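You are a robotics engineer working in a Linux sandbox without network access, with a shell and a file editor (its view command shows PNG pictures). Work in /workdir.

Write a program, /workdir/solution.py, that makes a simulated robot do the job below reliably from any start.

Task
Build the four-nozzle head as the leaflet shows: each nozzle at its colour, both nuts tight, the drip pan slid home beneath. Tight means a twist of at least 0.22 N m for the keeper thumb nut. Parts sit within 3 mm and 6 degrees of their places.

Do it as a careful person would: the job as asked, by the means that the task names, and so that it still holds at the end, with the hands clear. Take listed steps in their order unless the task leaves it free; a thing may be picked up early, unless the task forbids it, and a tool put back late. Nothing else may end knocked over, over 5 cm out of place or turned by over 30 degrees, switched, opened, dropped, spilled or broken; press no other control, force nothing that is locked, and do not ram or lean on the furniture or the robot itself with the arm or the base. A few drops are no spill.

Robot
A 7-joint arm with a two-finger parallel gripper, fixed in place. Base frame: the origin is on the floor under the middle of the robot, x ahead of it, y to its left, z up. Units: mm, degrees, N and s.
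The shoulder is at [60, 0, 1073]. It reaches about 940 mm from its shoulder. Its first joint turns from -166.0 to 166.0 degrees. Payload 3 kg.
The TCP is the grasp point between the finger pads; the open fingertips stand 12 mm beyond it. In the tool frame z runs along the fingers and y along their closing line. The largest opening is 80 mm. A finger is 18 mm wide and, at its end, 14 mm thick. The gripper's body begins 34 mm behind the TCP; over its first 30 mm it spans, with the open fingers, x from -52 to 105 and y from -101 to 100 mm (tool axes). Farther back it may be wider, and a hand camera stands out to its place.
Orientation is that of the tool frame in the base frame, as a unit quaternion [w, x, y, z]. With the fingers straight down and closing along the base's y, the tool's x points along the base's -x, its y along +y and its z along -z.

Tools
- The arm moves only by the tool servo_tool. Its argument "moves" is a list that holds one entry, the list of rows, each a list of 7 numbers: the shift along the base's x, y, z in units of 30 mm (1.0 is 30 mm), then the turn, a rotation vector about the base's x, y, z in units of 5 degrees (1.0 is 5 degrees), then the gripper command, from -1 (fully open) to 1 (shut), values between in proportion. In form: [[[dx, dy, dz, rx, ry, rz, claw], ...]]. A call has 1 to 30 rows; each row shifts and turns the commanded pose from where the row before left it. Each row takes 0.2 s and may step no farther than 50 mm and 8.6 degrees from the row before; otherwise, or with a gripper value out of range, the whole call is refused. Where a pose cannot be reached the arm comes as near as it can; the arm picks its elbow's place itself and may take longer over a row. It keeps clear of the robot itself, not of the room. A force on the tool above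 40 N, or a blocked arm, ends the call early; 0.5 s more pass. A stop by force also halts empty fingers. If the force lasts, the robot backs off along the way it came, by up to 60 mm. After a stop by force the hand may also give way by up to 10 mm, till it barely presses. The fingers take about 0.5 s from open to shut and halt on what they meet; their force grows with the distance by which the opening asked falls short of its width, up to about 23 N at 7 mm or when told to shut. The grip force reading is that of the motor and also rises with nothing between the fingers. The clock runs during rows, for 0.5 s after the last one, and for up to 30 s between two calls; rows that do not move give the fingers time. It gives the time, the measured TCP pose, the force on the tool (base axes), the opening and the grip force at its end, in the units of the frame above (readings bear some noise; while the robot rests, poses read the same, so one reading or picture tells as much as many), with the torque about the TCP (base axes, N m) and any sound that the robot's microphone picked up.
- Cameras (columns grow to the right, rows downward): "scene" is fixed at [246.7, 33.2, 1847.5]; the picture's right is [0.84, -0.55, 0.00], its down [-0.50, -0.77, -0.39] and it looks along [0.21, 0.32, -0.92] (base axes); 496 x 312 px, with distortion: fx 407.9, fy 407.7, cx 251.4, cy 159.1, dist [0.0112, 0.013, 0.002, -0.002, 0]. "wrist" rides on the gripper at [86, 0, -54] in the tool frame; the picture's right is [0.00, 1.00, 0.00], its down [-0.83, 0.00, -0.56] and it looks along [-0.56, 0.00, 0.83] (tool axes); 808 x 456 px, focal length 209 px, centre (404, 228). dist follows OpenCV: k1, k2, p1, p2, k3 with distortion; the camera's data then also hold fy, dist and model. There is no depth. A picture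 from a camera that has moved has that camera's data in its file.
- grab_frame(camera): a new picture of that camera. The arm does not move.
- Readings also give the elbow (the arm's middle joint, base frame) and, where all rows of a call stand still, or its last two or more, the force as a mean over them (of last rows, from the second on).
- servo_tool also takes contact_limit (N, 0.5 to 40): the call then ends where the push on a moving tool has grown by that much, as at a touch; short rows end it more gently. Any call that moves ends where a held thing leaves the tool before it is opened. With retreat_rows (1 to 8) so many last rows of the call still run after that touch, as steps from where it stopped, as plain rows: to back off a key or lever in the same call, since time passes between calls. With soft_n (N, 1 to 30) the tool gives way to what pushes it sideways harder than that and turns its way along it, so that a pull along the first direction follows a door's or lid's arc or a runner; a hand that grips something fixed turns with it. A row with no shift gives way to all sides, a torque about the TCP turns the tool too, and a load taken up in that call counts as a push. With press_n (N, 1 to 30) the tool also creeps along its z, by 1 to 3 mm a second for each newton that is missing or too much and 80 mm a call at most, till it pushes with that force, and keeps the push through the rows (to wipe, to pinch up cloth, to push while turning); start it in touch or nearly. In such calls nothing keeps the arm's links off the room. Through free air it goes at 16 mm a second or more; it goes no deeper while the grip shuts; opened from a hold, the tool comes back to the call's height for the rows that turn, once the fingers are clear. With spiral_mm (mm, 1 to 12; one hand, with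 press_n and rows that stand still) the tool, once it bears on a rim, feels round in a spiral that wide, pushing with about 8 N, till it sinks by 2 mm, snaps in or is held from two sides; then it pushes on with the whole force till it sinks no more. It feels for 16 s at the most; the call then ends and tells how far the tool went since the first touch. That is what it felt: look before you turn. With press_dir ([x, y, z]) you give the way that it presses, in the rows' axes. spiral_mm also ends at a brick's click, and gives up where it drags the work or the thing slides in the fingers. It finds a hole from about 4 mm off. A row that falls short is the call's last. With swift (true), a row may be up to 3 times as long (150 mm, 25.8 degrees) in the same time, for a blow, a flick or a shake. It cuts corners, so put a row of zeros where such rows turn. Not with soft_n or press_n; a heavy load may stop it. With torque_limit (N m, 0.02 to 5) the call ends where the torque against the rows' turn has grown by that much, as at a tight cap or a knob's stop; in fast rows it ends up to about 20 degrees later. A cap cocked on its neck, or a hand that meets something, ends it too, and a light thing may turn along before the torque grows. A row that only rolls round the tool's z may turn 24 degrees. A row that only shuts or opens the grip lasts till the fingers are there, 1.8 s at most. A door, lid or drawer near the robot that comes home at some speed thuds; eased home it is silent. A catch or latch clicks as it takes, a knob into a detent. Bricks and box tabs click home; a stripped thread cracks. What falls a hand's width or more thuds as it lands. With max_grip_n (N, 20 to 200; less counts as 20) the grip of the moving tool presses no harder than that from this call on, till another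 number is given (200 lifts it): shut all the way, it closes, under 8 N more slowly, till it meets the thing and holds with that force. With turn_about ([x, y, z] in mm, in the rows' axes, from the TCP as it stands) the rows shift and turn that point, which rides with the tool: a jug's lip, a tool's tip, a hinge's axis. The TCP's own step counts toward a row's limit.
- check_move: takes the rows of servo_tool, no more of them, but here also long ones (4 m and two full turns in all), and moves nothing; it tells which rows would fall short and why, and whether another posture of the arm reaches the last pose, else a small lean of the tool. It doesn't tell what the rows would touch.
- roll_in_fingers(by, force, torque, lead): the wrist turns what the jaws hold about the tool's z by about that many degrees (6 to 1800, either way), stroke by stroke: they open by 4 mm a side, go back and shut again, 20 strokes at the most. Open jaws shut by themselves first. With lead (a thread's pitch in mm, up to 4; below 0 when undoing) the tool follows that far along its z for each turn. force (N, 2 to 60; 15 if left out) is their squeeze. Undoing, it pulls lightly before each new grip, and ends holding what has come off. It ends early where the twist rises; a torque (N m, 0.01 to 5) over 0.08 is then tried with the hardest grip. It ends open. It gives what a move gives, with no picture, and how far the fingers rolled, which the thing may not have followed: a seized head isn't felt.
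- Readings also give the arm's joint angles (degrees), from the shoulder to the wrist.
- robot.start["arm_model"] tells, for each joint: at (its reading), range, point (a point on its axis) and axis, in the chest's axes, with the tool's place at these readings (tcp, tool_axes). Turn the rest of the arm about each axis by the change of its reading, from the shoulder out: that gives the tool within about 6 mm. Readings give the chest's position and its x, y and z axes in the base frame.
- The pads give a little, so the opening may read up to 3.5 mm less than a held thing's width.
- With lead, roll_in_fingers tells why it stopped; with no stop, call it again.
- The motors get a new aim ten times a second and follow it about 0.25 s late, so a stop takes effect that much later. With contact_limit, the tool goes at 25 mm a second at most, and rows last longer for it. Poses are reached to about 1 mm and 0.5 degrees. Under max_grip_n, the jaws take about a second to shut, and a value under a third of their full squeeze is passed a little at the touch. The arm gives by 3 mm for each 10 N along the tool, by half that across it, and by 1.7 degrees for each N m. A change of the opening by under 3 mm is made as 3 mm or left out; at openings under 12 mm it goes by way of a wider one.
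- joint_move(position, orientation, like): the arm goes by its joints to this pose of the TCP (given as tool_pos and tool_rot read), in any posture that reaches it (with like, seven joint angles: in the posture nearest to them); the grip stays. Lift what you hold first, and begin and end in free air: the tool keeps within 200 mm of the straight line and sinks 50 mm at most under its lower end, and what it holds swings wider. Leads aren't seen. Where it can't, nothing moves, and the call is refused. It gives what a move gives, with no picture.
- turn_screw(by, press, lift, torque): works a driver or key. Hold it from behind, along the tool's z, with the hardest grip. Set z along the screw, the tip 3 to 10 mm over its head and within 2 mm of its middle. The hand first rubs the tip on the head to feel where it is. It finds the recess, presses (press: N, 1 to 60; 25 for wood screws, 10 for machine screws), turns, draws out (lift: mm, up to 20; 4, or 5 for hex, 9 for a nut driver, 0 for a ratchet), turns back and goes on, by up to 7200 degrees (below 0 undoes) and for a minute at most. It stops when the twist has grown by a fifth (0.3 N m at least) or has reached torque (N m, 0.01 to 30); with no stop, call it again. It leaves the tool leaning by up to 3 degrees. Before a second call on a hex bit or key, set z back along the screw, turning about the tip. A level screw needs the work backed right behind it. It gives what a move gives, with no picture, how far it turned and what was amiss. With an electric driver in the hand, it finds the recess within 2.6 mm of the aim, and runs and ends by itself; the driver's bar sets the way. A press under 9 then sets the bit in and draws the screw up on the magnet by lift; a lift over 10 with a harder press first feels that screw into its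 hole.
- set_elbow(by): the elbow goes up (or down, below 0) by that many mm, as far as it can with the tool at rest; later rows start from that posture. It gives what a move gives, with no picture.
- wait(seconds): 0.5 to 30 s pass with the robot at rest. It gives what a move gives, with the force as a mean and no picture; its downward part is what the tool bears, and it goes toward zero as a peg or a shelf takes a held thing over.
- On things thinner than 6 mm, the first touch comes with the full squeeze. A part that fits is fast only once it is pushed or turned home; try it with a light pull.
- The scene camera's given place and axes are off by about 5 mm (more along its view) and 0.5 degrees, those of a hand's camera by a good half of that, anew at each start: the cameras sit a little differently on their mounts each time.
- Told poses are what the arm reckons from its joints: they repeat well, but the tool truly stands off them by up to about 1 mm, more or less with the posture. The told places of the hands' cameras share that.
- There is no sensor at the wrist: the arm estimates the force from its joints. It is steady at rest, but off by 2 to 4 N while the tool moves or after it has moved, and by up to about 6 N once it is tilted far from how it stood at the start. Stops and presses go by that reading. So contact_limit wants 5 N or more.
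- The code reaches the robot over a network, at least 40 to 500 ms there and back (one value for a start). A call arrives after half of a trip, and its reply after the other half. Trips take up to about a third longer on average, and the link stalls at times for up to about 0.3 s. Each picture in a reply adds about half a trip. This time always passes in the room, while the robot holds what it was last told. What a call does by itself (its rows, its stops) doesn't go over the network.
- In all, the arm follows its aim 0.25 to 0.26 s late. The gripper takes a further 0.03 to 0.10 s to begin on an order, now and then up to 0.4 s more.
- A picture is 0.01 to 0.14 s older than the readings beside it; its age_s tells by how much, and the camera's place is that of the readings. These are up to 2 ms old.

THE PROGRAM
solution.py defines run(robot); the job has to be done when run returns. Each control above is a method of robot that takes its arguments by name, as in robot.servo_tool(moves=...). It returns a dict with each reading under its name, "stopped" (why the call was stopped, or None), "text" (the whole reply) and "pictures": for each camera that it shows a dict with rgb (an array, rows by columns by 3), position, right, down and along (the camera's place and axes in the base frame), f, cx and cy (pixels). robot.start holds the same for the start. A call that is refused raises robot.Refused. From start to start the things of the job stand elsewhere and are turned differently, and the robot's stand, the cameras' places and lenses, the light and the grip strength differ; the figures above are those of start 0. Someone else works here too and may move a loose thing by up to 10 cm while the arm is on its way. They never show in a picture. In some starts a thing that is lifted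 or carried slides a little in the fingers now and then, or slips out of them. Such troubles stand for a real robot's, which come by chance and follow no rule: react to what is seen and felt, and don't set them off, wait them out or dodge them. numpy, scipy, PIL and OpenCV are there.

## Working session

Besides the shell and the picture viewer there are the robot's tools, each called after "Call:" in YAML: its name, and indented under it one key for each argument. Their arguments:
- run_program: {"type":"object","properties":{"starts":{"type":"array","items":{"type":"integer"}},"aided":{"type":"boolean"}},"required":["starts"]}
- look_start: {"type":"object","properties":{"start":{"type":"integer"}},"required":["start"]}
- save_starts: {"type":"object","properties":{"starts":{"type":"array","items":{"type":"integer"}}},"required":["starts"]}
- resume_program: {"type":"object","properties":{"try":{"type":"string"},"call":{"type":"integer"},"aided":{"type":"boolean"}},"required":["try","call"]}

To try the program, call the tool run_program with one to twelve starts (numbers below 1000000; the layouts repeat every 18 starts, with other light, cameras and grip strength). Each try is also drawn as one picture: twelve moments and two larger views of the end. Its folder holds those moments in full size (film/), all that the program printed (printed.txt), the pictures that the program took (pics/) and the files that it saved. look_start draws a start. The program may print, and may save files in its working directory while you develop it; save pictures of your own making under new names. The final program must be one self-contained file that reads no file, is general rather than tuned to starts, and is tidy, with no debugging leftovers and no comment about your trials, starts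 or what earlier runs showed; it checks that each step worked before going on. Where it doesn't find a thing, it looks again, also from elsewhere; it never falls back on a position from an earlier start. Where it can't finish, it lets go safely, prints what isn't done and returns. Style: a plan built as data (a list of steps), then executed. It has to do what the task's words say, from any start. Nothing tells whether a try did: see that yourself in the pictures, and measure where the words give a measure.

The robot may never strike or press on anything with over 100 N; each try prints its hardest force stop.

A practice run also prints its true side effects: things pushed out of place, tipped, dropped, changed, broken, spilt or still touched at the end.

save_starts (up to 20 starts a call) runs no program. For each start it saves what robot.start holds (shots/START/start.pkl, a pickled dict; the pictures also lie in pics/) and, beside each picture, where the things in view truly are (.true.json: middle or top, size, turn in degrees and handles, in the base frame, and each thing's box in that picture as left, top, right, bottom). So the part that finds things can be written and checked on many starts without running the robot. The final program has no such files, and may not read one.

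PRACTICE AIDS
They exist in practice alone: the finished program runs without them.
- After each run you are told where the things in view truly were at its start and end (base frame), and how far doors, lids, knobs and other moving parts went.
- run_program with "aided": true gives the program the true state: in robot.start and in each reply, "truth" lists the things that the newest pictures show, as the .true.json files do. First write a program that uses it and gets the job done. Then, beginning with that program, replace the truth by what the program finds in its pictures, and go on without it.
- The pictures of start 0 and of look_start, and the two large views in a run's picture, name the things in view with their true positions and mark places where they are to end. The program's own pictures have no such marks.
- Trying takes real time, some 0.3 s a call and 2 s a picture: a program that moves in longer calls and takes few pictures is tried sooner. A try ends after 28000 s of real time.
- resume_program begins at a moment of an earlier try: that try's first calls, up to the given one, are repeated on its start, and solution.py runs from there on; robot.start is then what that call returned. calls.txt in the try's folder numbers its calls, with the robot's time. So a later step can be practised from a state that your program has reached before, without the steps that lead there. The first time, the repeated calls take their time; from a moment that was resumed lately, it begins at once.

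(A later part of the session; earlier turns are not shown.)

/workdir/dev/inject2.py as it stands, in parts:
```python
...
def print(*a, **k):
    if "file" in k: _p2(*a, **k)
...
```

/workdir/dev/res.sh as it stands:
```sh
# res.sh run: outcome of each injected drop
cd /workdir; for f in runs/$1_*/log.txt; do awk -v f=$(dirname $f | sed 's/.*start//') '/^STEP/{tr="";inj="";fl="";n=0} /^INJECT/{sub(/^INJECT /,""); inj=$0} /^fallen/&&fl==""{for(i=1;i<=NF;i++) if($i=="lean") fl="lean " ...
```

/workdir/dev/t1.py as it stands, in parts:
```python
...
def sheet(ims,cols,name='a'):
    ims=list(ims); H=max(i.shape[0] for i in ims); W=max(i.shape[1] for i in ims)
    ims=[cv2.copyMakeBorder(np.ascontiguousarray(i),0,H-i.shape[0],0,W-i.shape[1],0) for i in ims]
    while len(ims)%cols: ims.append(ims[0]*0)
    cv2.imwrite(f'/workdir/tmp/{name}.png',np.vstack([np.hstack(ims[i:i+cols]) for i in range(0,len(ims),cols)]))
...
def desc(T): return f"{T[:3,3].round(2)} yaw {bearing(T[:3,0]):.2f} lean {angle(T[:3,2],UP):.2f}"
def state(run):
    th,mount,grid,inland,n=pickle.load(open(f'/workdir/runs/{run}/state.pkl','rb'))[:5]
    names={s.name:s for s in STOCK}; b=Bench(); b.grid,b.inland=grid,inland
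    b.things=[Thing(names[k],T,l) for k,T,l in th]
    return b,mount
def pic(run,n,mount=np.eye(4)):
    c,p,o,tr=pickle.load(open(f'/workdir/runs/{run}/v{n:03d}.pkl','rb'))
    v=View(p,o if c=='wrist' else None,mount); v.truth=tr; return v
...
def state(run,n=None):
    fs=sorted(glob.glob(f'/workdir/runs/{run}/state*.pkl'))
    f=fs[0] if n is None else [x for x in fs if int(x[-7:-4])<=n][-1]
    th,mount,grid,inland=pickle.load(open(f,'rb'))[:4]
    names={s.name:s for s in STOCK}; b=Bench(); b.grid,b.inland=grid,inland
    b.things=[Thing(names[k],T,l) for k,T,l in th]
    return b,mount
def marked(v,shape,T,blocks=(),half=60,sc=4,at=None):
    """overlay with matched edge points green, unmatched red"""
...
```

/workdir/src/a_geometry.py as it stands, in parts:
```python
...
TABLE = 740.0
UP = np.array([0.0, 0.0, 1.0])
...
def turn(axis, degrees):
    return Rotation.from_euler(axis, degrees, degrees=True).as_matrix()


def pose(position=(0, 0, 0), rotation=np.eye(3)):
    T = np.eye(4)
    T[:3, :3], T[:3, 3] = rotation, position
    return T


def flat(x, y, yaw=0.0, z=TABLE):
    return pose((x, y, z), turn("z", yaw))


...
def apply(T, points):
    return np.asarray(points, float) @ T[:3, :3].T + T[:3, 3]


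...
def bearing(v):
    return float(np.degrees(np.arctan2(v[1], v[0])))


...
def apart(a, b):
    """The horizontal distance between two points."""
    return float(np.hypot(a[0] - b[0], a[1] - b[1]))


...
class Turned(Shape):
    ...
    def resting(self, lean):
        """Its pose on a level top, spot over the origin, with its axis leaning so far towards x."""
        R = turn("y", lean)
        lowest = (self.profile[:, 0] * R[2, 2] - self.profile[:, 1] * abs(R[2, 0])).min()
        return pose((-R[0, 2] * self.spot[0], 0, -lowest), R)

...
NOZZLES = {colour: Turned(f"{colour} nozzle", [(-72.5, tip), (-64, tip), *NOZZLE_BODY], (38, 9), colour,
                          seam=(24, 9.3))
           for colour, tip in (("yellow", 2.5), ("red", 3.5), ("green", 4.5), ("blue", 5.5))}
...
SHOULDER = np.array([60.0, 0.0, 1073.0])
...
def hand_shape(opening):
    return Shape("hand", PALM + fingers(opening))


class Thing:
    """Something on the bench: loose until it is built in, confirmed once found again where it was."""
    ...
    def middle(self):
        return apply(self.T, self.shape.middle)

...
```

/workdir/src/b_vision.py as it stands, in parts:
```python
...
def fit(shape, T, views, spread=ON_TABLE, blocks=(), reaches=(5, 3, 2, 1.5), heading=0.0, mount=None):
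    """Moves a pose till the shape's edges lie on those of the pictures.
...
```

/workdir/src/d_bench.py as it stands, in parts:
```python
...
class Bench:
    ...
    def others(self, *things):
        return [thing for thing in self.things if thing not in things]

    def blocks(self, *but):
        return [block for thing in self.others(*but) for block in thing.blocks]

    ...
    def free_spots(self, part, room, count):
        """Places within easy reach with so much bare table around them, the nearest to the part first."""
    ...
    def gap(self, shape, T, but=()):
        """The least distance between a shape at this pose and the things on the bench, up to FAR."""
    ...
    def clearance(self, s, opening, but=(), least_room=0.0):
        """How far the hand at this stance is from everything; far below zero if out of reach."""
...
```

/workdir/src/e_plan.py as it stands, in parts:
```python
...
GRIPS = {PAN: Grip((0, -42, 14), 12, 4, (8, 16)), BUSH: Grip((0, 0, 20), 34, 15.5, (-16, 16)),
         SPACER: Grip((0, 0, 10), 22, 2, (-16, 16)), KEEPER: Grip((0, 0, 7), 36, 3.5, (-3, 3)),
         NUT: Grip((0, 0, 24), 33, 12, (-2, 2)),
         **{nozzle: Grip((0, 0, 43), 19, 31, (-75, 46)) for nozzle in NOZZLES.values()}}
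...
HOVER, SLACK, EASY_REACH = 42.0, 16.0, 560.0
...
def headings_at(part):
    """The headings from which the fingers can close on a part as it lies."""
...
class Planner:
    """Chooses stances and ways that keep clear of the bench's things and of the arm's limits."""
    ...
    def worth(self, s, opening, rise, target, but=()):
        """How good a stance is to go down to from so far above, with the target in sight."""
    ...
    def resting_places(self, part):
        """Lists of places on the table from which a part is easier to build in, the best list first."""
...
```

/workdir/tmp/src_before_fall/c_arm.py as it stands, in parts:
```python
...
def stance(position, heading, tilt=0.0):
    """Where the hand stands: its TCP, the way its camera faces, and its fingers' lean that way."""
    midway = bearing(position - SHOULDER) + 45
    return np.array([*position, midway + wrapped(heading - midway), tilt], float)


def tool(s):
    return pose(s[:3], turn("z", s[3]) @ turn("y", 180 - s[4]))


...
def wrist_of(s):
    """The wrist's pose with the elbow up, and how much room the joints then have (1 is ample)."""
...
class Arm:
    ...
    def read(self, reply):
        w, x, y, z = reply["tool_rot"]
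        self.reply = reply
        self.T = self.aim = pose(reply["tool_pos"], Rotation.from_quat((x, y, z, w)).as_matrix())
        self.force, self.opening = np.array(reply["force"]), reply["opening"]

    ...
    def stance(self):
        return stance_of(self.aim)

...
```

Call:
run_program:
  starts: [1,2,4,6]
  aided: true

```text
start 1: the program ran to its end; ended at 1295 s after 420 calls; force stops 5, the hardest at 56 N; side effects: nh nozzle on the floor; nh caddy is still touched; nh nozzle is still touched; nh nozzle was dropped, not set down; nh nozzle was dropped, not set down; nh nozzle was dropped, not set down; picture: runs/027_start1/film.png
truly, at the start (base frame, mm): drip pan middle [398.0, -227.0, 751.0], turned -73.0 degrees; guide bush middle [762.0, -224.0, 752.0], turned 75.0 degrees; yellow trial nozzle middle [609.0, 368.0, 812.0], turned -111.0 degrees; guide bush middle [625.0, -344.0, 752.0], turned -15.0 degrees; red trial nozzle middle [645.0, 461.0, 812.0], turned -111.0 degrees; guide bush middle [683.0, -56.0, 752.0], turned -130.0 degrees; green trial nozzle middle [591.0, 321.0, 812.0], turned -111.0 degrees; guide bush middle [553.0, -250.0, 752.0], turned 24.0 degrees; blue trial nozzle middle [627.0, 415.0, 812.0], turned -111.0 degrees; keeper bar middle [405.0, 236.0, 745.0], turned -93.0 degrees; orange spacer middle [424.0, 35.0, 748.0], turned -170.0 degrees; orange spacer middle [419.0, -44.0, 748.0], turned 89.0 degrees; keeper thumb nut middle [726.0, -152.0, 752.0], turned -164.0 degrees; keeper thumb nut middle [598.0, -406.0, 752.0], turned 170.0 degrees
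truly, at the end (base frame, mm): drip pan middle [536.0, 99.0, 762.0], turned -88.0 degrees; guide bush middle [560.0, 70.0, 848.0], turned 93.0 degrees; yellow trial nozzle middle [86.0, 376.0, 15.0], turned -47.0 degrees; guide bush middle [560.0, 9.0, 848.0], turned 16.0 degrees; red trial nozzle middle [524.0, 581.0, 832.0], turned 140.0 degrees; guide bush middle [560.0, 190.0, 848.0], turned -155.0 degrees; green trial nozzle middle [740.0, 5.0, 755.0], turned 164.0 degrees; guide bush middle [560.0, 131.0, 848.0], turned 47.0 degrees; blue trial nozzle middle [560.0, 9.0, 852.0], turned -96.0 degrees; keeper bar middle [405.0, 236.0, 745.0], turned -93.0 degrees; keeper thumb nut middle [726.0, -152.0, 752.0], turned -164.0 degrees; keeper thumb nut middle [598.0, -406.0, 752.0], turned 170.0 degrees; nozzle caddy middle [468.0, 538.0, 780.0], turned -92.0 degrees

start 2: the program ran to its end; ended at 922 s after 534 calls; force stops 2, the hardest at 40 N; side effects: none; picture: runs/027_start2/film.png
truly, at the start (base frame, mm): drip pan middle [477.0, 85.0, 751.0], turned -38.0 degrees; guide bush middle [507.0, 445.0, 752.0], turned -62.0 degrees; yellow trial nozzle middle [133.0, 567.0, 812.0], turned -48.0 degrees; guide bush middle [736.0, 381.0, 752.0], turned 117.0 degrees; red trial nozzle middle [67.0, 642.0, 812.0], turned -48.0 degrees; guide bush middle [696.0, -34.0, 752.0], turned 56.0 degrees; green trial nozzle middle [166.0, 530.0, 812.0], turned -48.0 degrees; guide bush middle [847.0, 131.0, 752.0], turned -153.0 degrees; blue trial nozzle middle [100.0, 604.0, 812.0], turned -48.0 degrees; keeper bar middle [110.0, 733.0, 745.0], turned 134.0 degrees; orange spacer middle [626.0, 191.0, 748.0], turned 66.0 degrees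; orange spacer middle [576.0, 235.0, 748.0], turned 154.0 degrees; keeper thumb nut middle [604.0, 124.0, 752.0], turned -35.0 degrees; keeper thumb nut middle [761.0, 290.0, 752.0], turned 137.0 degrees; nozzle caddy middle [116.0, 586.0, 780.0], turned -48.0 degrees
truly, at the end (base frame, mm): drip pan middle [383.0, 384.0, 761.0], turned -45.0 degrees; guide bush middle [332.0, 460.0, 848.0], turned 0.0 degrees; yellow trial nozzle middle [332.0, 460.0, 852.0], turned 116.0 degrees; guide bush middle [461.0, 333.0, 848.0], turned 62.0 degrees; red trial nozzle middle [-108.0, 629.0, 755.0], turned -158.0 degrees; guide bush middle [417.0, 376.0, 848.0], turned 117.0 degrees; green trial nozzle middle [417.0, 376.0, 852.0], turned -81.0 degrees; guide bush middle [375.0, 418.0, 848.0], turned -117.0 degrees; blue trial nozzle middle [461.0, 332.0, 852.0], turned -87.0 degrees; keeper bar middle [110.0, 732.0, 745.0], turned 134.0 degrees; orange spacer middle [293.0, 498.0, 858.0], turned 152.0 degrees; orange spacer middle [1046.0, 398.0, 751.0], turned 42.0 degrees; keeper thumb nut middle [604.0, 124.0, 752.0], turned -35.0 degrees; keeper thumb nut middle [761.0, 290.0, 752.0], turned 137.0 degrees

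start 4: the program ran to its end; ended at 1663 s after 561 calls; force stops 0; side effects: nh nozzle on the floor; picture: runs/027_start4/film.png
truly, at the start (base frame, mm): drip pan middle [340.0, -283.0, 751.0], turned -89.0 degrees; guide bush middle [359.0, 31.0, 752.0], turned 57.0 degrees; yellow trial nozzle middle [491.0, 391.0, 812.0], turned -84.0 degrees; guide bush middle [348.0, -80.0, 752.0], turned -102.0 degrees; red trial nozzle middle [480.0, 490.0, 812.0], turned -84.0 degrees; guide bush middle [610.0, -243.0, 752.0], turned 55.0 degrees; green trial nozzle middle [496.0, 341.0, 812.0], turned -84.0 degrees; guide bush middle [571.0, -181.0, 752.0], turned -160.0 degrees; blue trial nozzle middle [486.0, 441.0, 812.0], turned -84.0 degrees; keeper bar middle [365.0, 337.0, 745.0], turned 78.0 degrees; orange spacer middle [375.0, -132.0, 748.0], turned 87.0 degrees; orange spacer middle [627.0, 94.0, 748.0], turned 77.0 degrees; keeper thumb nut middle [538.0, -300.0, 752.0], turned -67.0 degrees; keeper thumb nut middle [569.0, -435.0, 752.0], turned -168.0 degrees; leaflet middle [810.0, -62.0, 873.0], turned -102.0 degrees
truly, at the end (base frame, mm): drip pan middle [492.0, 49.0, 761.0], turned -89.0 degrees; guide bush middle [510.0, 139.0, 848.0], turned 45.0 degrees; yellow trial nozzle middle [510.0, 139.0, 852.0], turned -104.0 degrees; guide bush middle [458.0, -32.0, 762.0], turned -124.0 degrees; guide bush middle [511.0, 20.0, 848.0], turned 134.0 degrees; green trial nozzle middle [511.0, 20.0, 852.0], turned -122.0 degrees; guide bush middle [511.0, 80.0, 848.0], turned -141.0 degrees; blue trial nozzle middle [486.0, 441.0, 812.0], turned -84.0 degrees; keeper bar middle [511.0, 50.0, 870.0], turned -90.0 degrees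; keeper thumb nut middle [510.0, -95.0, 887.0], turned -86.0 degrees; keeper thumb nut middle [510.0, 195.0, 887.0], turned -149.0 degrees; leaflet middle [811.0, -65.0, 873.0], turned -102.0 degrees

start 6: the program ran to its end; ended at 1477 s after 656 calls; force stops 0; side effects: nh spacer on the floor; picture: runs/027_start6/film.png
truly, at the start (base frame, mm): drip pan middle [682.0, 88.0, 751.0], turned 140.0 degrees; guide bush middle [441.0, 283.0, 752.0], turned 9.0 degrees; yellow trial nozzle middle [221.0, 657.0, 812.0], turned -68.0 degrees; guide bush middle [822.0, 150.0, 752.0], turned 109.0 degrees; red trial nozzle middle [184.0, 750.0, 812.0], turned -68.0 degrees; guide bush middle [661.0, 408.0, 752.0], turned 150.0 degrees; green trial nozzle middle [240.0, 611.0, 812.0], turned -68.0 degrees; guide bush middle [731.0, 256.0, 752.0], turned -174.0 degrees; blue trial nozzle middle [203.0, 704.0, 812.0], turned -68.0 degrees; keeper bar middle [194.0, 484.0, 745.0], turned -56.0 degrees; orange spacer middle [423.0, 624.0, 748.0], turned -66.0 degrees; orange spacer middle [510.0, 218.0, 748.0], turned 70.0 degrees; keeper thumb nut middle [840.0, 351.0, 752.0], turned 178.0 degrees; keeper thumb nut middle [889.0, 254.0, 752.0], turned -125.0 degrees
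truly, at the end (base frame, mm): drip pan middle [455.0, 455.0, 761.0], turned -45.0 degrees; guide bush middle [404.0, 530.0, 848.0], turned 7.0 degrees; yellow trial nozzle middle [403.0, 531.0, 852.0], turned 161.0 degrees; guide bush middle [445.0, 487.0, 848.0], turned 147.0 degrees; red trial nozzle middle [445.0, 487.0, 852.0], turned -104.0 degrees; guide bush middle [488.0, 446.0, 848.0], turned -122.0 degrees; green trial nozzle middle [305.0, 571.0, 804.0], turned -73.0 degrees; guide bush middle [531.0, 403.0, 848.0], turned -33.0 degrees; blue trial nozzle middle [532.0, 403.0, 852.0], turned -102.0 degrees; keeper bar middle [194.0, 484.0, 745.0], turned -56.0 degrees; orange spacer middle [364.0, 569.0, 858.0], turned 149.0 degrees; keeper thumb nut middle [840.0, 351.0, 752.0], turned 178.0 degrees; keeper thumb nut middle [889.0, 254.0, 752.0], turned -125.0 degrees; nozzle caddy middle [212.0, 681.0, 780.0], turned -68.0 degrees
```

```bash
cd /workdir; sh dev/res.sh 027 330; cat dev/lg.sh
```

```text
1 ok bush 2 85 | lean 0.00 picks 2 ; something on the bench has been moved
1 FAIL green nozzle the green nozzle lies where the fingers can't take it [([1, 188, 14], 93, 695)] | lean 93.74 picks 1 ; the green nozzle lies where the fingers can't take; the green nozzle lies where the fingers can't take; the green nozzle lies where the fingers can't take; the green nozzle lies where the fingers can't take
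1 FAIL yellow nozzle the yellow nozzle lies where the fingers can't take it [([-276, -474, -725], 95, 377)] | lean 89.73 picks 1 ; something on the bench has been moved; the yellow nozzle is not where it was; the yellow nozzle lies where the fingers can't tak; the yellow nozzle lies where the fingers can't tak
1 ok blue nozzle 153 | lean 88.51 picks 3 ; the blue nozzle is not where it was
1 FAIL red nozzle the arm was stopped: stopped in row 2: the force on the tool passed its limit at 44 N (the readings are from after the stop); the commanded pose is now the measured one [([-479, -41, 91], 90, 739)] | lean 95.25 picks 2 ; the arm was stopped: stopped in row 3: the force o; the arm was stopped: stopped in row 2: 
2 ok bush 1 59 | lean 0.00 picks 2 
2 ok bush 2 49 | lean 68.51 picks 2 
2 ok bush 3 51 | lean 0.00 picks 2 
2 ok yellow nozzle 213 | lean 96.94 picks 5 ; the yellow nozzle is not where it was; the part slipped out of the fingers
2 FAIL red nozzle the red nozzle is not where it was [([-520, -191, 16], 95, 651)] | lean 94.71 picks 3 ; the part slipped out of the fingers; the arm was stopped: stopped in row 4: the force o; the arm was stopped: stopped in row 3: the force o; the red nozzle is not where it was
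2 ok put spacer 1 86 | lean 0.00 picks 2 
2 FAIL put spacer 2 the spacer lies where the fingers can't take it [([-144, 0, 119], 0, 550), ([459, 462, 12], 90, 1063)] | lean 91.27 picks 0 ; the spacer lies where the fingers can't take it; the spacer lies where the fingers can't take it; the spacer lies where the fingers can't take it; the spacer lies where the fingers can
4 ok bush 1 46 | lean 0.00 picks 2 
4 ok bush 2 70 | lean 180.00 picks 2 
4 ok bush 3 111 | lean 180.00 picks 4 
4 FAIL bush 4 the guide bush lies where the fingers can't take it [([-90, 0, 109], 0, 471), ([82, -52, 23], 180, 399), ([30, 1, 109], 0, 451), ([-30, 1, 109], 0, 458)] | lean 180.00 picks 0 ; the guide bush lies where the fingers can't take i; the guide bush lies where the fingers can't take i; the guide bush lies where the fing
4 FAIL red nozzle the red nozzle is not where it was [([-193, -556, -724], 95, 266)] | lean 87.48 picks 1 ; something on the bench has been moved; something on the bench has been moved; something on the bench has been moved; the red nozzle is not where it was
4 ok put spacer 2 53 | lean 0.00 picks 2 
4 ok keeper 55 |  picks 2 
4 ok nut 1 228 | lean 58.02 picks 2 
6 ok bush 2 80 | lean 68.36 picks 3 ; the part slipped out of the fingers
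6 ok bush 4 132 | lean 180.00 picks 4 
6 FAIL green nozzle something on the bench has been moved [([-188, -41, 64], 0, 621)] | lean 96.42 picks 1 ; the green nozzle lies where the fingers can't take; the green nozzle lies where the fingers can't take; the green nozzle lies where the fingers can't take; something on the bench has been moved
6 ok yellow nozzle 58 | lean 95.43 picks 2 
6 ok put spacer 1 60 | lean 89.84 picks 2 
6 FAIL put spacer 2 no spacer is in sight [([799, 413, -732], 180, 1279), ([-145, 0, 118], 0, 645)] |  picks 1 ; no spacer is in sight; no spacer is in sight; no spacer is in sight; no spacer is in sight
# lg.sh run from to : compact log between two patterns, without robot calls
awk "/$2/,/${3:-NEVER}/" runs/$1/log.txt | grep -v -E "^  #|^advance|^found" | sed 's/  */ /g; s/\[ /[/g; s/ \]/]/g; s/lean 0.00//' | cut -c1-${4:-130}
```

```bash
cd /workdir && awk '/STEP put the red/,/RESULT/' runs/027_start1/log.txt | grep -v -E "^advance|^found|picture|^pinch.*-inf" | sed 's/  */ /g; s/\[ /[/g; s/ \]/]/g; s/lean 0.00//' | cut -c1-200 | tail -42
```

```text
 #387 13r t 1218.70 [643.3, 462.0, 904.6] F [0.3, -0.5, -1.2] o 49.40 0.10 j [6 74 -6 60 3]
refit red nozzle [644.76 462.2 820.1] yaw 68.85  0.90 105 by [0.39 0.62 -0.07]
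 #389 3r t 1220.80 [644.8, 462.2, 871.0] F [1.8, 0.4, 1.7] o 35.30 0.00 j [6 74 -6 57 3]
 #390 1r t 1221.90 [644.8, 462.2, 862.7] F [1.8, 0.9, 1.3] o 35.30 0.10 j [6 74 -6 57 3]
refit red nozzle [644.6 462.06 820.38] yaw 68.85  0.89 213 by [-0.16 -0.14 0.27]
 #392 1r t 1223.80 [644.8, 462.1, 862.6] F [2.0, 0.4, 1.0] o 18.50 45.00 j [6 74 -6 57 3]
gripped 18.50 [0.23 -0.43 42.21] [0.2 -0.66 0.02]
 #393 5r t 1225.90 [644.4, 462.2, 948.7] F [0.7, -0.5, -0.1] o 18.50 45.30 j [7 72 -5 65 3]
 #394 9r t 1228.70 [569.3, 168.4, 988.3] F [0.8, -0.8, 0.8] o 32.50 0.00 j [0 126 0 50 1] heard: thud
INJECT red nozzle at [-68. 9. 248.] row 6 of 12
 #395 1r t 1230.00 [569.5, 168.4, 988.5] F [0.2, -0.5, 1.2] o 0.00 31.00 j [0 126 0 50 1]
TROUBLE test drop
 #396 1r t 1231.10 [569.5, 168.4, 988.5] F [0.1, -0.6, 1.1] o 0.00 30.30 j [0 126 0 50 1]
 #397 13r t 1234.60 [552.6, 193.0, 929.9] F [0.5, -1.9, 0.3] o 79.80 0.00 j [-3 129 12 44 68]
 #399 14r t 1238.90 [544.0, 150.9, 930.1] F [1.2, -0.7, 0.2] o 79.80 0.10 j [1 129 -3 50 -13]
 #401 14r t 1243.20 [586.5, 143.1, 929.8] F [0.8, 0.9, -0.2] o 79.80 0.00 j [2 129 -13 39 -97]
fallen red nozzle 0.00 [646.55 253.18 754.91] yaw -132.43 lean 95.25 0.62 401 [0.91] 0.88
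carry red nozzle True -inf None None
carry red nozzle False -inf None None
pinch red nozzle 16.00 False 6 1.28 [681.42 286.17 756.44 15. -15.]
 #403 19r t 1268.10 [682.5, 286.7, 798.8] F [0.4, 0.6, 0.3] o 48.90 0.00 j [-5 75 7 67 6]
refit red nozzle [646.72 253.44 754.32] yaw -132.60 lean 95.03 0.62 199 by [0.17 0.26 -0.59]
 #405 3r t 1270.20 [682.6, 286.8, 764.7] F [0.1, -0.7, 0.9] o 34.90 0.10 j [-4 74 7 64 6]
 #406 1r t 1271.30 [682.7, 286.9, 756.6] F [-0.6, -0.1, 0.0] o 34.90 0.10 j [-4 74 7 63 6]
 #407 1r t 1272.40 [681.7, 286.3, 756.4] F [-0.5, -0.3, 0.5] o 34.90 0.00 j [-4 74 7 63 6]
refit red nozzle [646.68 253.52 754.46] yaw -132.55 lean 95.13 0.59 397 by [-0.03 0.08 0.14]
 #409 1r t 1274.40 [684.0, 285.6, 757.1] F [6.2, -1.0, 0.5] o 24.80 44.80 j [-4 74 7 63 5]
gripped 24.80 [40.52 -23.03 12.96] [2.31 -1.24 0.5]
 #410 2r t 1275.80 [683.1, 285.0, 791.7] F [3.9, -2.2, -0.3] o 18.90 45.30 j [-5 76 6 66 6]
 #411 30r t 1282.90 [472.2, 501.7, 852.4] F [3.7, -0.7, 0.6] o 18.10 44.80 j [29 114 -41 24 -144]
 #412 3r t 1284.50 [465.5, 512.7, 834.4] F [0.0, -0.8, 4.7] o 18.10 45.00 j [30 112 -44 23 -150] stops so far: 1, the hardest at 44 N stopped in row 3: the force on the tool passed its limit at 44 N (
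TROUBLE the arm was stopped: stopped in row 3: the force on the tool passed its limit at 44 N (the readings are from after the stop); the commanded pose is now the measured one
 #413 1r t 1285.60 [465.5, 512.7, 834.4] F [0.2, -0.5, 4.8] o 18.10 44.80 j [30 112 -44 23 -150] stops so far: 1, the hardest at 44 N
 #414 14r t 1287.20 [469.2, 517.8, 834.6] F [0.3, 0.2, 0.9] o 18.10 45.00 j [29 112 -45 21 -148] stops so far: 2, the hardest at 56 N stopped in row 2: the force on the tool passed its limit at 56 N (
TROUBLE the arm was stopped: stopped in row 2: the force on the tool passed its limit at 56 N (the readings are from after the stop); the commanded pose is now the measured one
 #415 1r t 1288.30 [469.6, 518.0, 834.4] F [0.0, -0.1, 2.5] o 18.10 45.60 j [29 112 -45 21 -148] stops so far: 2, the hardest at 56 N
 #416 14r t 1290.00 [473.1, 522.6, 834.3] F [1.4, 1.4, 2.8] o 18.10 45.50 j [28 111 -46 20 -147] stops so far: 3, the hardest at 56 N stopped in row 2: the force on the tool passed its limit at 52 N (
TROUBLE the arm was stopped: stopped in row 2: the force on the tool passed its limit at 52 N (the readings are from after the stop); the commanded pose is now the measured one
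 #417 1r t 1291.10 [472.9, 522.9, 834.4] F [0.7, 1.5, 2.7] o 18.10 45.20 j [28 111 -46 20 -147] stops so far: 3, the hardest at 56 N
 #418 14r t 1292.60 [476.3, 528.2, 834.6] F [0.9, -0.5, 2.3] o 18.10 45.20 j [27 110 -47 19 -145] stops so far: 4, the hardest at 56 N stopped in row 2: the force on the tool passed its limit at 44 N 
TROUBLE the arm was stopped: stopped in row 2: the force on the tool passed its limit at 44 N (the readings are from after the stop); the commanded pose is now the measured one
RESULT FAIL put the red nozzle in at its mark the arm was stopped: stopped in row 2: the force on the tool passed its limit at 44 N (the readings are from after the stop); the commanded pose is now th
```

```bash
cd /workdir && awk '/STEP put the red/,/RESULT/' runs/027_start2/log.txt | grep -v -E "^advance|^found|picture|^pinch.*-inf" | sed 's/  */ /g; s/\[ /[/g; s/ \]/]/g; s/lean 0.00//' | cut -c1-200 | tail -52
```

```text
 #411 13r t 658.90 [204.6, 520.2, 930.5] F [-0.9, -1.8, 2.4] o 80.00 0.10 j [6 127 10 45 70]
 #413 14r t 662.50 [231.7, 487.5, 930.5] F [-2.2, -2.1, 2.7] o 80.00 0.00 j [9 127 -5 52 -12]
 #415 14r t 666.00 [264.6, 515.5, 930.2] F [-1.9, -1.8, 1.7] o 80.00 0.10 j [16 127 -17 41 -94]
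fallen red nozzle 0.00 [119.48 774.46 752.88] yaw 132.57 lean 94.71 0.71 556 [0.91] 0.85
carry red nozzle True -inf None None
carry red nozzle False -inf None None
pinch red nozzle 16.00 True 0 3.41 [93.72 802.22 765.92 135. 15.]
 #417 12r t 682.50 [264.9, 517.4, 860.8] F [-3.0, -1.9, 2.8] o 52.10 0.00 j [11 127 -22 33 -90] stops so far: 1, the hardest at 40 N stopped in row 4: the force on the tool passed its limit at 40 N (t
TROUBLE the arm was stopped: stopped in row 4: the force on the tool passed its limit at 40 N (the readings are from after the stop); the commanded pose is now the measured one
 #418 1r t 683.80 [264.9, 517.3, 860.8] F [-3.1, -1.1, 0.7] o 61.90 0.10 j [11 127 -21 32 -90] stops so far: 1, the hardest at 40 N
 #419 1r t 684.60 [264.9, 517.3, 860.8] F [-3.1, -1.1, 0.7] o 61.90 0.00 j [11 127 -21 32 -90] stops so far: 1, the hardest at 40 N
 #420 3r t 685.80 [264.8, 516.9, 885.5] F [-2.1, -0.8, 0.8] o 61.90 0.00 j [12 127 -20 35 -92] stops so far: 1, the hardest at 40 N
carry red nozzle True -inf None None
carry red nozzle False -inf None None
pinch red nozzle 16.00 True 0 3.41 [93.72 802.22 765.92 135. 15.]
 #421 11r t 698.00 [264.0, 517.4, 861.0] F [-2.9, -2.3, 4.5] o 49.00 0.20 j [12 127 -22 32 -90] stops so far: 2, the hardest at 40 N stopped in row 3: the force on the tool passed its limit at 40 N (t
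TROUBLE the arm was stopped: stopped in row 3: the force on the tool passed its limit at 40 N (the readings are from after the stop); the commanded pose is now the measured one
 #422 1r t 699.00 [264.6, 518.2, 861.0] F [-2.2, -2.8, 2.8] o 59.10 0.10 j [12 127 -22 32 -90] stops so far: 2, the hardest at 40 N
 #423 1r t 699.80 [265.2, 519.3, 861.3] F [-2.1, -2.6, 2.1] o 59.10 0.10 j [12 127 -22 33 -90] stops so far: 2, the hardest at 40 N
 #424 3r t 701.00 [265.1, 518.8, 886.1] F [-1.7, -1.1, 1.1] o 59.10 0.10 j [13 127 -20 35 -91] stops so far: 2, the hardest at 40 N
carry red nozzle True -inf None None
carry red nozzle False -inf None None
pinch red nozzle 16.00 True 0 3.41 [93.72 802.22 765.92 135. 15.]
 #425 12r t 714.60 [93.7, 802.8, 807.5] F [-0.9, -0.6, 2.5] o 49.00 0.10 j [16 62 -4 46 -51] stops so far: 2, the hardest at 40 N
refit red nozzle [119.93 773.59 753.04] yaw 132.19 lean 94.22 0.60 202 by [0.44 -0.87 0.17]
 #427 3r t 716.10 [94.8, 802.2, 773.7] F [-1.8, -1.1, 1.5] o 35.10 0.00 j [16 60 -5 44 -50] stops so far: 2, the hardest at 40 N
 #428 1r t 716.90 [94.8, 802.2, 766.6] F [-2.5, -1.0, 1.2] o 35.10 0.10 j [16 59 -5 44 -50] stops so far: 2, the hardest at 40 N
 #429 1r t 717.70 [94.8, 802.1, 765.4] F [-1.8, -0.1, 1.1] o 35.10 0.10 j [16 59 -5 44 -50] stops so far: 2, the hardest at 40 N
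refit red nozzle [119.82 773.52 753.4] yaw 132.44 lean 93.85 0.53 379 by [-0.11 -0.06 0.36]
 #431 1r t 719.00 [94.3, 801.6, 765.1] F [-1.6, 0.0, 1.6] o 13.50 22.80 j [16 59 -5 44 -50] stops so far: 2, the hardest at 40 N
gripped 13.50 [40.21 2.65 2.27] [-0.44 -1.05 -0.61]
 #432 2r t 720.00 [94.2, 801.8, 800.4] F [-2.1, -1.2, 0.1] o 13.50 23.00 j [16 62 -5 46 -50] stops so far: 2, the hardest at 40 N
 #433 11r t 723.20 [-113.0, 658.6, 809.3] F [-0.6, -1.2, 1.6] o 13.50 22.90 j [2 108 -4 18 3] stops so far: 2, the hardest at 40 N
 #434 6r {'contact_limit': 12} t 725.40 [-113.1, 658.7, 768.0] F [-1.6, -0.8, 0.9] o 13.50 22.60 j [2 105 -5 15 4] stops so far: 2, the hardest at 40 N
 #435 1r t 726.20 [-113.0, 659.2, 766.0] F [-1.4, 0.2, 1.0] o 13.50 22.80 j [2 105 -5 15 4] stops so far: 2, the hardest at 40 N
 #436 1r t 727.00 [-113.0, 659.2, 765.2] F [-0.8, -0.4, 2.0] o 13.50 22.70 j [2 105 -5 15 4] stops so far: 2, the hardest at 40 N
 #437 1r t 727.80 [-113.5, 659.3, 764.2] F [-0.9, 0.5, 2.8] o 13.50 22.90 j [2 105 -5 15 4] stops so far: 2, the hardest at 40 N
 #438 1r t 728.60 [-113.0, 659.0, 762.4] F [-1.9, 1.1, 2.8] o 13.50 23.00 j [2 105 -5 15 4] stops so far: 2, the hardest at 40 N
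 #439 1r t 729.40 [-113.3, 659.6, 761.7] F [-0.3, -0.2, 2.1] o 13.50 22.60 j [2 105 -5 15 4] stops so far: 2, the hardest at 40 N
 #440 1r t 730.20 [-113.1, 659.5, 761.5] F [-1.0, -0.8, 1.2] o 29.40 0.00 j [2 105 -5 14 3] stops so far: 2, the hardest at 40 N
 #441 3r t 731.40 [-113.2, 659.1, 802.7] F [-2.1, -1.2, 0.8] o 29.40 0.10 j [3 107 -5 17 3] stops so far: 2, the hardest at 40 N
 #442 15r t 735.40 [-133.1, 615.2, 928.8] F [-1.6, 0.3, 0.7] o 80.00 0.10 j [-9 102 14 54 67] stops so far: 2, the hardest at 40 N
 #444 14r t 739.00 [-92.8, 604.8, 928.8] F [-1.1, -1.7, 1.3] o 80.00 0.10 j [0 103 -2 59 -14] stops so far: 2, the hardest at 40 N
 #446 14r t 742.60 [-79.9, 644.2, 930.3] F [-0.8, -0.9, 1.2] o 80.00 0.10 j [12 103 -17 49 -95] stops so far: 2, the hardest at 40 N
fallen red nozzle 0.00 [-105.42 620.84 753.35] yaw 104.73 lean 96.58 0.62 618 [0.88] 0.85
carry red nozzle True -inf None None
carry red nozzle False -inf None None
pinch red nozzle 16.00 False 0 7.20 [-115.17 657.31 757.7 105. 0.]
 #448 19r t 756.20 [-114.6, 656.9, 800.1] F [-1.8, -0.5, 1.4] o 49.00 0.00 j [-5 95 6 41 -3] stops so far: 2, the hardest at 40 N
refit red nozzle [-105.26 621.02 753.55] yaw 103.81 lean 95.87 0.40 202 by [0.16 0.18 0.2]
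TROUBLE the red nozzle is not where it was
RESULT FAIL put the red nozzle in at its mark the red nozzle is not where it was [([-520, -191, 16], 95, 651)]
```

```bash
cd /workdir && sh dev/lg.sh 027_start4 "STEP put the red" RESULT 150 | grep -v "^pinch.*-inf" | tail -32; echo ======; sh dev/lg.sh 027_start6 "STEP put the green" RESULT 150 | grep -v "^pinch.*-inf" | tail -26; echo =====;  sh dev/lg.sh 027_start1 "STEP put the yellow" RESULT 150 | grep -v "^pinch.*-inf" | head -20 | tail -15
```

```text
STEP put the red nozzle in at its mark
 checkpoint 260 cpu 269.49
carry red nozzle True 25.00 [480.97 489.8 862.95 49.32 0.] -0.10
refit red nozzle [479.91 489.06 819.78] yaw 95.93  0.88 114 by [-1.07 -0.75 -0.17]
refit red nozzle [480.16 489.44 819.24] yaw 95.93  0.78 249 by [0.25 0.38 -0.54]
gripped 18.60 [-0.27 0.69 42.61] [-0.61 -0.32 0.75]
INJECT red nozzle at [-30. -1. 278.] row 11 of 16
TROUBLE test drop
seated red nozzle [0.13 1.06 10.85] 0.19 211
fallen red nozzle 0.00 [541.04 187.72 754.2] yaw 11.38 lean 87.48 0.55 156 [0.72] 0.67
carry red nozzle True 12.33 [585.94 196.56 758.9 11.13 -45.] -45.10
gone red nozzle [541.04 187.72 754.2] yaw 11.38 lean 87.48 0.69
TROUBLE something on the bench has been moved
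fallen red nozzle 0.00 [536.91 17.01 760.9] yaw -160.94 lean 102.52 0.56 89 [0.92] 0.65
carry red nozzle True -inf None None
carry red nozzle False 15.20 [581.44 32.41 757.7 19.08 -40.] -100.44
gone red nozzle [536.91 17.01 760.9] yaw -160.94 lean 102.52 0.80
TROUBLE something on the bench has been moved
fallen red nozzle 0.00 [433.09 34.98 753.34] yaw 179.74 lean 82.65 0.46 81 [0.59] 0.56
fallen red nozzle 0.00 [548.9 22.36 754.36] yaw -167.32 lean 95.48 0.64 77 [0.81] 0.70
carry red nozzle True 0.72 [593.94 32.49 756.57 192.67 28.] -0.10
gone red nozzle [548.9 22.36 754.36] yaw -167.32 lean 95.48 0.70
TROUBLE something on the bench has been moved
fallen red nozzle 0.00 [548.8 19.6 754.81] yaw -167.76 lean 95.43 0.64 73 [0.89] 0.74
carry red nozzle True 0.74 [593.91 29.43 757.07 192.29 28.] -0.10
refit red nozzle [548.94 19.09 754.65] yaw -168.85 lean 96.79 0.12 106 by [0.14 -0.51 -0.16]
TROUBLE the red nozzle is not where it was
RESULT FAIL put the red nozzle in at its mark the red nozzle is not where it was [([-193, -556, -724], 95, 266)]
======
 checkpoint 269 cpu 47.13
carry green nozzle True 25.18 [239.85 611.04 863.11 73.6 0.] 45.01
refit green nozzle [239.97 611.22 820.27] yaw 111.97  0.90 105 by [0.12 0.18 0.16]
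refit green nozzle [239.85 610.95 820.3] yaw 111.97  0.86 213 by [-0.12 -0.27 0.03]
gripped 18.60 [-0.33 0.54 43.32] [-0.36 0.23 -0.02]
INJECT green nozzle at [-57. -18. 250.] row 3 of 10
TROUBLE test drop
fallen green nozzle 0.00 [216.5 763.1 753.22] yaw -151.77 lean 96.42 0.47 189 [0.73] 0.57
carry green nozzle True -inf None None
carry green nozzle False -inf None None
TROUBLE the green nozzle lies where the fingers can't take it
fallen green nozzle 0.00 [736.01 534.69 753.34] yaw -41.48 lean 89.85 0.57 83 [0.95] 0.71
carry green nozzle True -inf None None
carry green nozzle False -inf None None
TROUBLE the green nozzle lies where the fingers can't take it
fallen green nozzle 0.00 [733.97 535.42 754.1] yaw -33.90 lean 89.36 0.58 85 [1.] 0.73
carry green nozzle True -inf None None
carry green nozzle False -inf None None
TROUBLE the green nozzle lies where the fingers can't take it
fallen green nozzle 0.00 [166.4 653.73 760.58] yaw 22.03 lean 104.27 0.47 165 [0.7] 0.61
carry green nozzle True -inf None None
carry green nozzle False -inf None None
pinch green nozzle 16.00 False 0 4.02 [148.42 646.49 755.64 15. 8.]
gone green nozzle [166.4 653.73 760.58] yaw 22.03 lean 104.27 0.67
TROUBLE something on the bench has been moved
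RESULT FAIL put the green nozzle in at its mark something on the bench has been moved [([-188, -41, 64], 0, 621)]
=====
gripped 18.50 [0.3 0.15 42.52] [-0.13 -0.55 -0.27]
INJECT yellow nozzle at [-89. 1. 269.] row 4 of 9
TROUBLE test drop
seated yellow nozzle [0.38 1.32 66.98] 0.23 290
fallen yellow nozzle 0.00 [759.62 -205.11 754.54] yaw -49.90 lean 89.73 0.51 72 [0.29] 0.50
fallen yellow nozzle 0.00 [592.68 -8.39 755.91] yaw -175.93 lean 95.98 0.69 74 [0.99] 0.78
carry yellow nozzle True 1.01 [638.63 -5.1 757.65 184.1 28.] 0.03
gone yellow nozzle [592.68 -8.39 755.91] yaw -175.93 lean 95.98 0.68
TROUBLE something on the bench has been moved
fallen yellow nozzle 0.00 [412. 221.5 760.46] yaw 92.20 lean 102.63 0.52 99 [0.76] 0.72
carry yellow nozzle True -inf None None
carry yellow nozzle False -inf None None
pinch yellow nozzle 16.00 False 0 5.90 [410.57 258.55 768.77 90. 0.]
refit yellow nozzle [410.02 223.08 760.44] yaw 93.43 lean 103.02 0.13 200 by [-1.98 1.58 -0.01]
TROUBLE the yellow nozzle is not where it was
```

```bash
cd /workdir && cat > tmp/c1.py <<'E'
exec(open('dev/t1.py').read())
def note(*a): print(*[desc(x) if isinstance(x,np.ndarray) and x.shape==(4,4) else x for x in a])
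b,m=state('027_start2',430); sh=NOZZLES['red']; b.things=[t for t in b.things if t.shape is not sh]
T=pose((-105.42,620.84,753.35),turn('z',104.73)@turn('y',96.58)); part=Thing(sh,T); b.things.append(part); P=Planner(b)
print([(t.shape.name,t.middle.round()) for t in b.things if t.loose])
for pl in P.resting_places(part): print(len(pl))
for s in b.free_spots(part,100,30)[:30]:
    az=bearing(s-SHOULDER); out=[]
    for tn in (90,-90,60,-60,120,-120):
        g=flat(*s[:2],az+tn)@sh.resting(96); head=bearing(g[:3,2]); pt=apply(g,GRIPS[sh].point)*(1,1,0)+(TABLE+20)*UP
        out.append([round(max(-99,P.worth(stance(pt,*w),35,HOVER,pt,[part]))) for w in ((head,-50),(head+180,34))])
    print(s[:2].round(),round(apart(s,SHOULDER)),out)
v=pic('027_start2',449,m); f=fit(sh,T,[v],(10,10,.5,0,2,30),b.blocks(part),(8,5,3,2,1.5),104)
v2=pic('027_start2',430,m); T2=pose((119.82,773.52,753.4),turn('z',132.44)@turn('y',93.85))
sheet([marked(v,sh,f.T,half=150,sc=3),marked(v2,sh,T2,half=150,sc=3)],2)
E
python tmp/c1.py | head -16
```

```text
[('keeper bar', array([110., 732., 745.])), ('caddy', array([116., 586., 780.])), ('spacer', array([626., 191., 748.])), ('spacer', array([575., 235., 748.])), ('thumb nut', array([602., 123., 752.])), ('thumb nut', array([760., 289., 752.])), ('red nozzle', array([-103.,  613.,  754.]))]
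32
[-113.  658.] 680 [[5, 5], [-99, 7], [-99, -99], [-99, 6], [4, 8], [-99, 8]]
[-65. 610.] 623 [[5, 5], [-99, -99], [6, -99], [-99, 6], [4, 8], [-99, -99]]
[-65. 658.] 670 [[5, 5], [-99, -99], [3, -99], [-99, -99], [4, 8], [-99, -99]]
[-17. 562.] 567 [[5, 5], [-99, -99], [6, -99], [-99, -99], [4, 8], [-99, -99]]
[ 31. 514.] 515 [[5, 5], [-99, -99], [-2, -99], [-99, -99], [3, 8], [-99, -99]]
[ 79. 466.] 467 [[5, 4], [-99, -99], [-99, -99], [-99, -99], [2, 7], [-99, -99]]
[583. -14.] 523 [[4, -99], [5, 7], [6, -99], [6, 6], [3, 8], [2, 8]]
[631. -14.] 571 [[5, 0], [5, 7], [6, -99], [6, 6], [4, 8], [2, 8]]
[487.  58.] 431 [[5, 4], [5, 7], [-99, -99], [6, 6], [2, 6], [2, 6]]
[727.  58.] 670 [[5, 5], [5, 7], [3, -99], [3, 6], [4, 8], [1, 8]]
[679. -14.] 619 [[5, 5], [5, 7], [6, -99], [6, 6], [4, 7], [2, 8]]
[655. -62.] 598 [[5, 5], [5, 7], [6, -99], [6, 6], [4, 8], [2, 8]]
[727.  10.] 667 [[5, 5], [5, 7], [3, -99], [3, 6], [4, 8], [1, 8]]
[703. -62.] 646 [[5, 5], [5, 7], [6, -99], [6, 6], [4, 8], [1, 8]]
```

View /workdir/tmp/a.png

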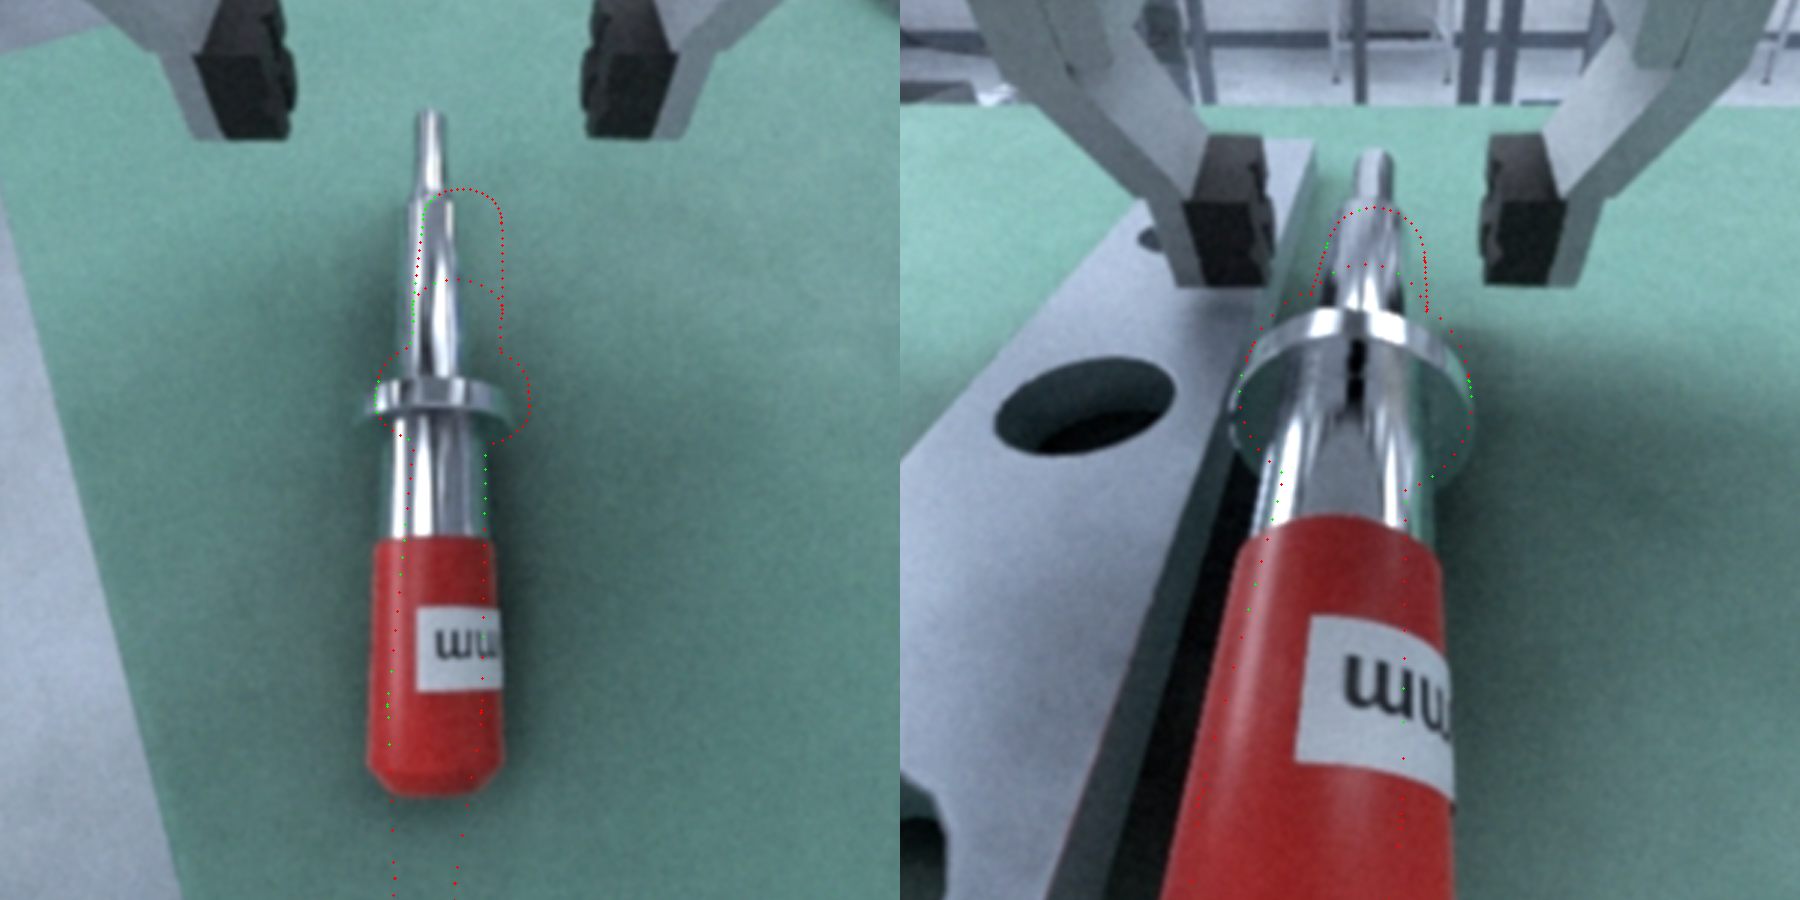

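```bash
cd /workdir && sed -i "s/turn('z',104.73)/turn('z',284.73)/; s/turn('z',132.44)/turn('z',312.44)/; s/^for s in b.free_spots(part,100,30)\[:30\]/for s in []/" tmp/c1.py && cat >> tmp/c1.py <<'E'
pt=apply(T,GRIPS[sh].point)
for h in headings_at(part):
    for t in (0,15,-15,-34): s=stance(pt+4*UP,h,t); print(s.round(),P.worth(s,35,HOVER,pt),wrist_of(s)[1],b.clearance(s,35,(),-9), [(o.shape.name,round(b.gap(hand_shape(35),tool(s),b.others(o)),1)) for o in b.things if b.gap(hand_shape(35),tool(s),b.others(o))<20])
E
python tmp/c1.py | tail -9
```

```text
32
[-95. 580. 752. 285.   0.] -inf 1.060154300190483 0.4226131875010424 [('red nozzle', np.float64(8.2))]
[-95. 580. 752. 285.  15.] -inf 1.0593216471774185 -1.4978681338905062 [('red nozzle', np.float64(4.1))]
[-95. 580. 752. 285. -15.] -inf 1.0611502958860186 -1.4978681338905062 [('red nozzle', np.float64(8.2))]
[-95. 580. 752. 285. -34.] -inf -0.11258900297142418 -2.5585738143961407 [('red nozzle', np.float64(8.2))]
[-95. 580. 752. 105.   0.] -inf 2.547915132460551 0.4226131875010424 [('red nozzle', np.float64(8.2))]
[-95. 580. 752. 105.  15.] -inf 1.3715195078234175 -1.4978681338905062 [('red nozzle', np.float64(8.2))]
[-95. 580. 752. 105. -15.] -inf 3.7110251022947693 -1.4978681338905062 [('red nozzle', np.float64(8.2))]
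[-95. 580. 752. 105. -34.] -inf 2.4688940919610514 -2.5585738143961407 [('red nozzle', np.float64(-1.2))]
```

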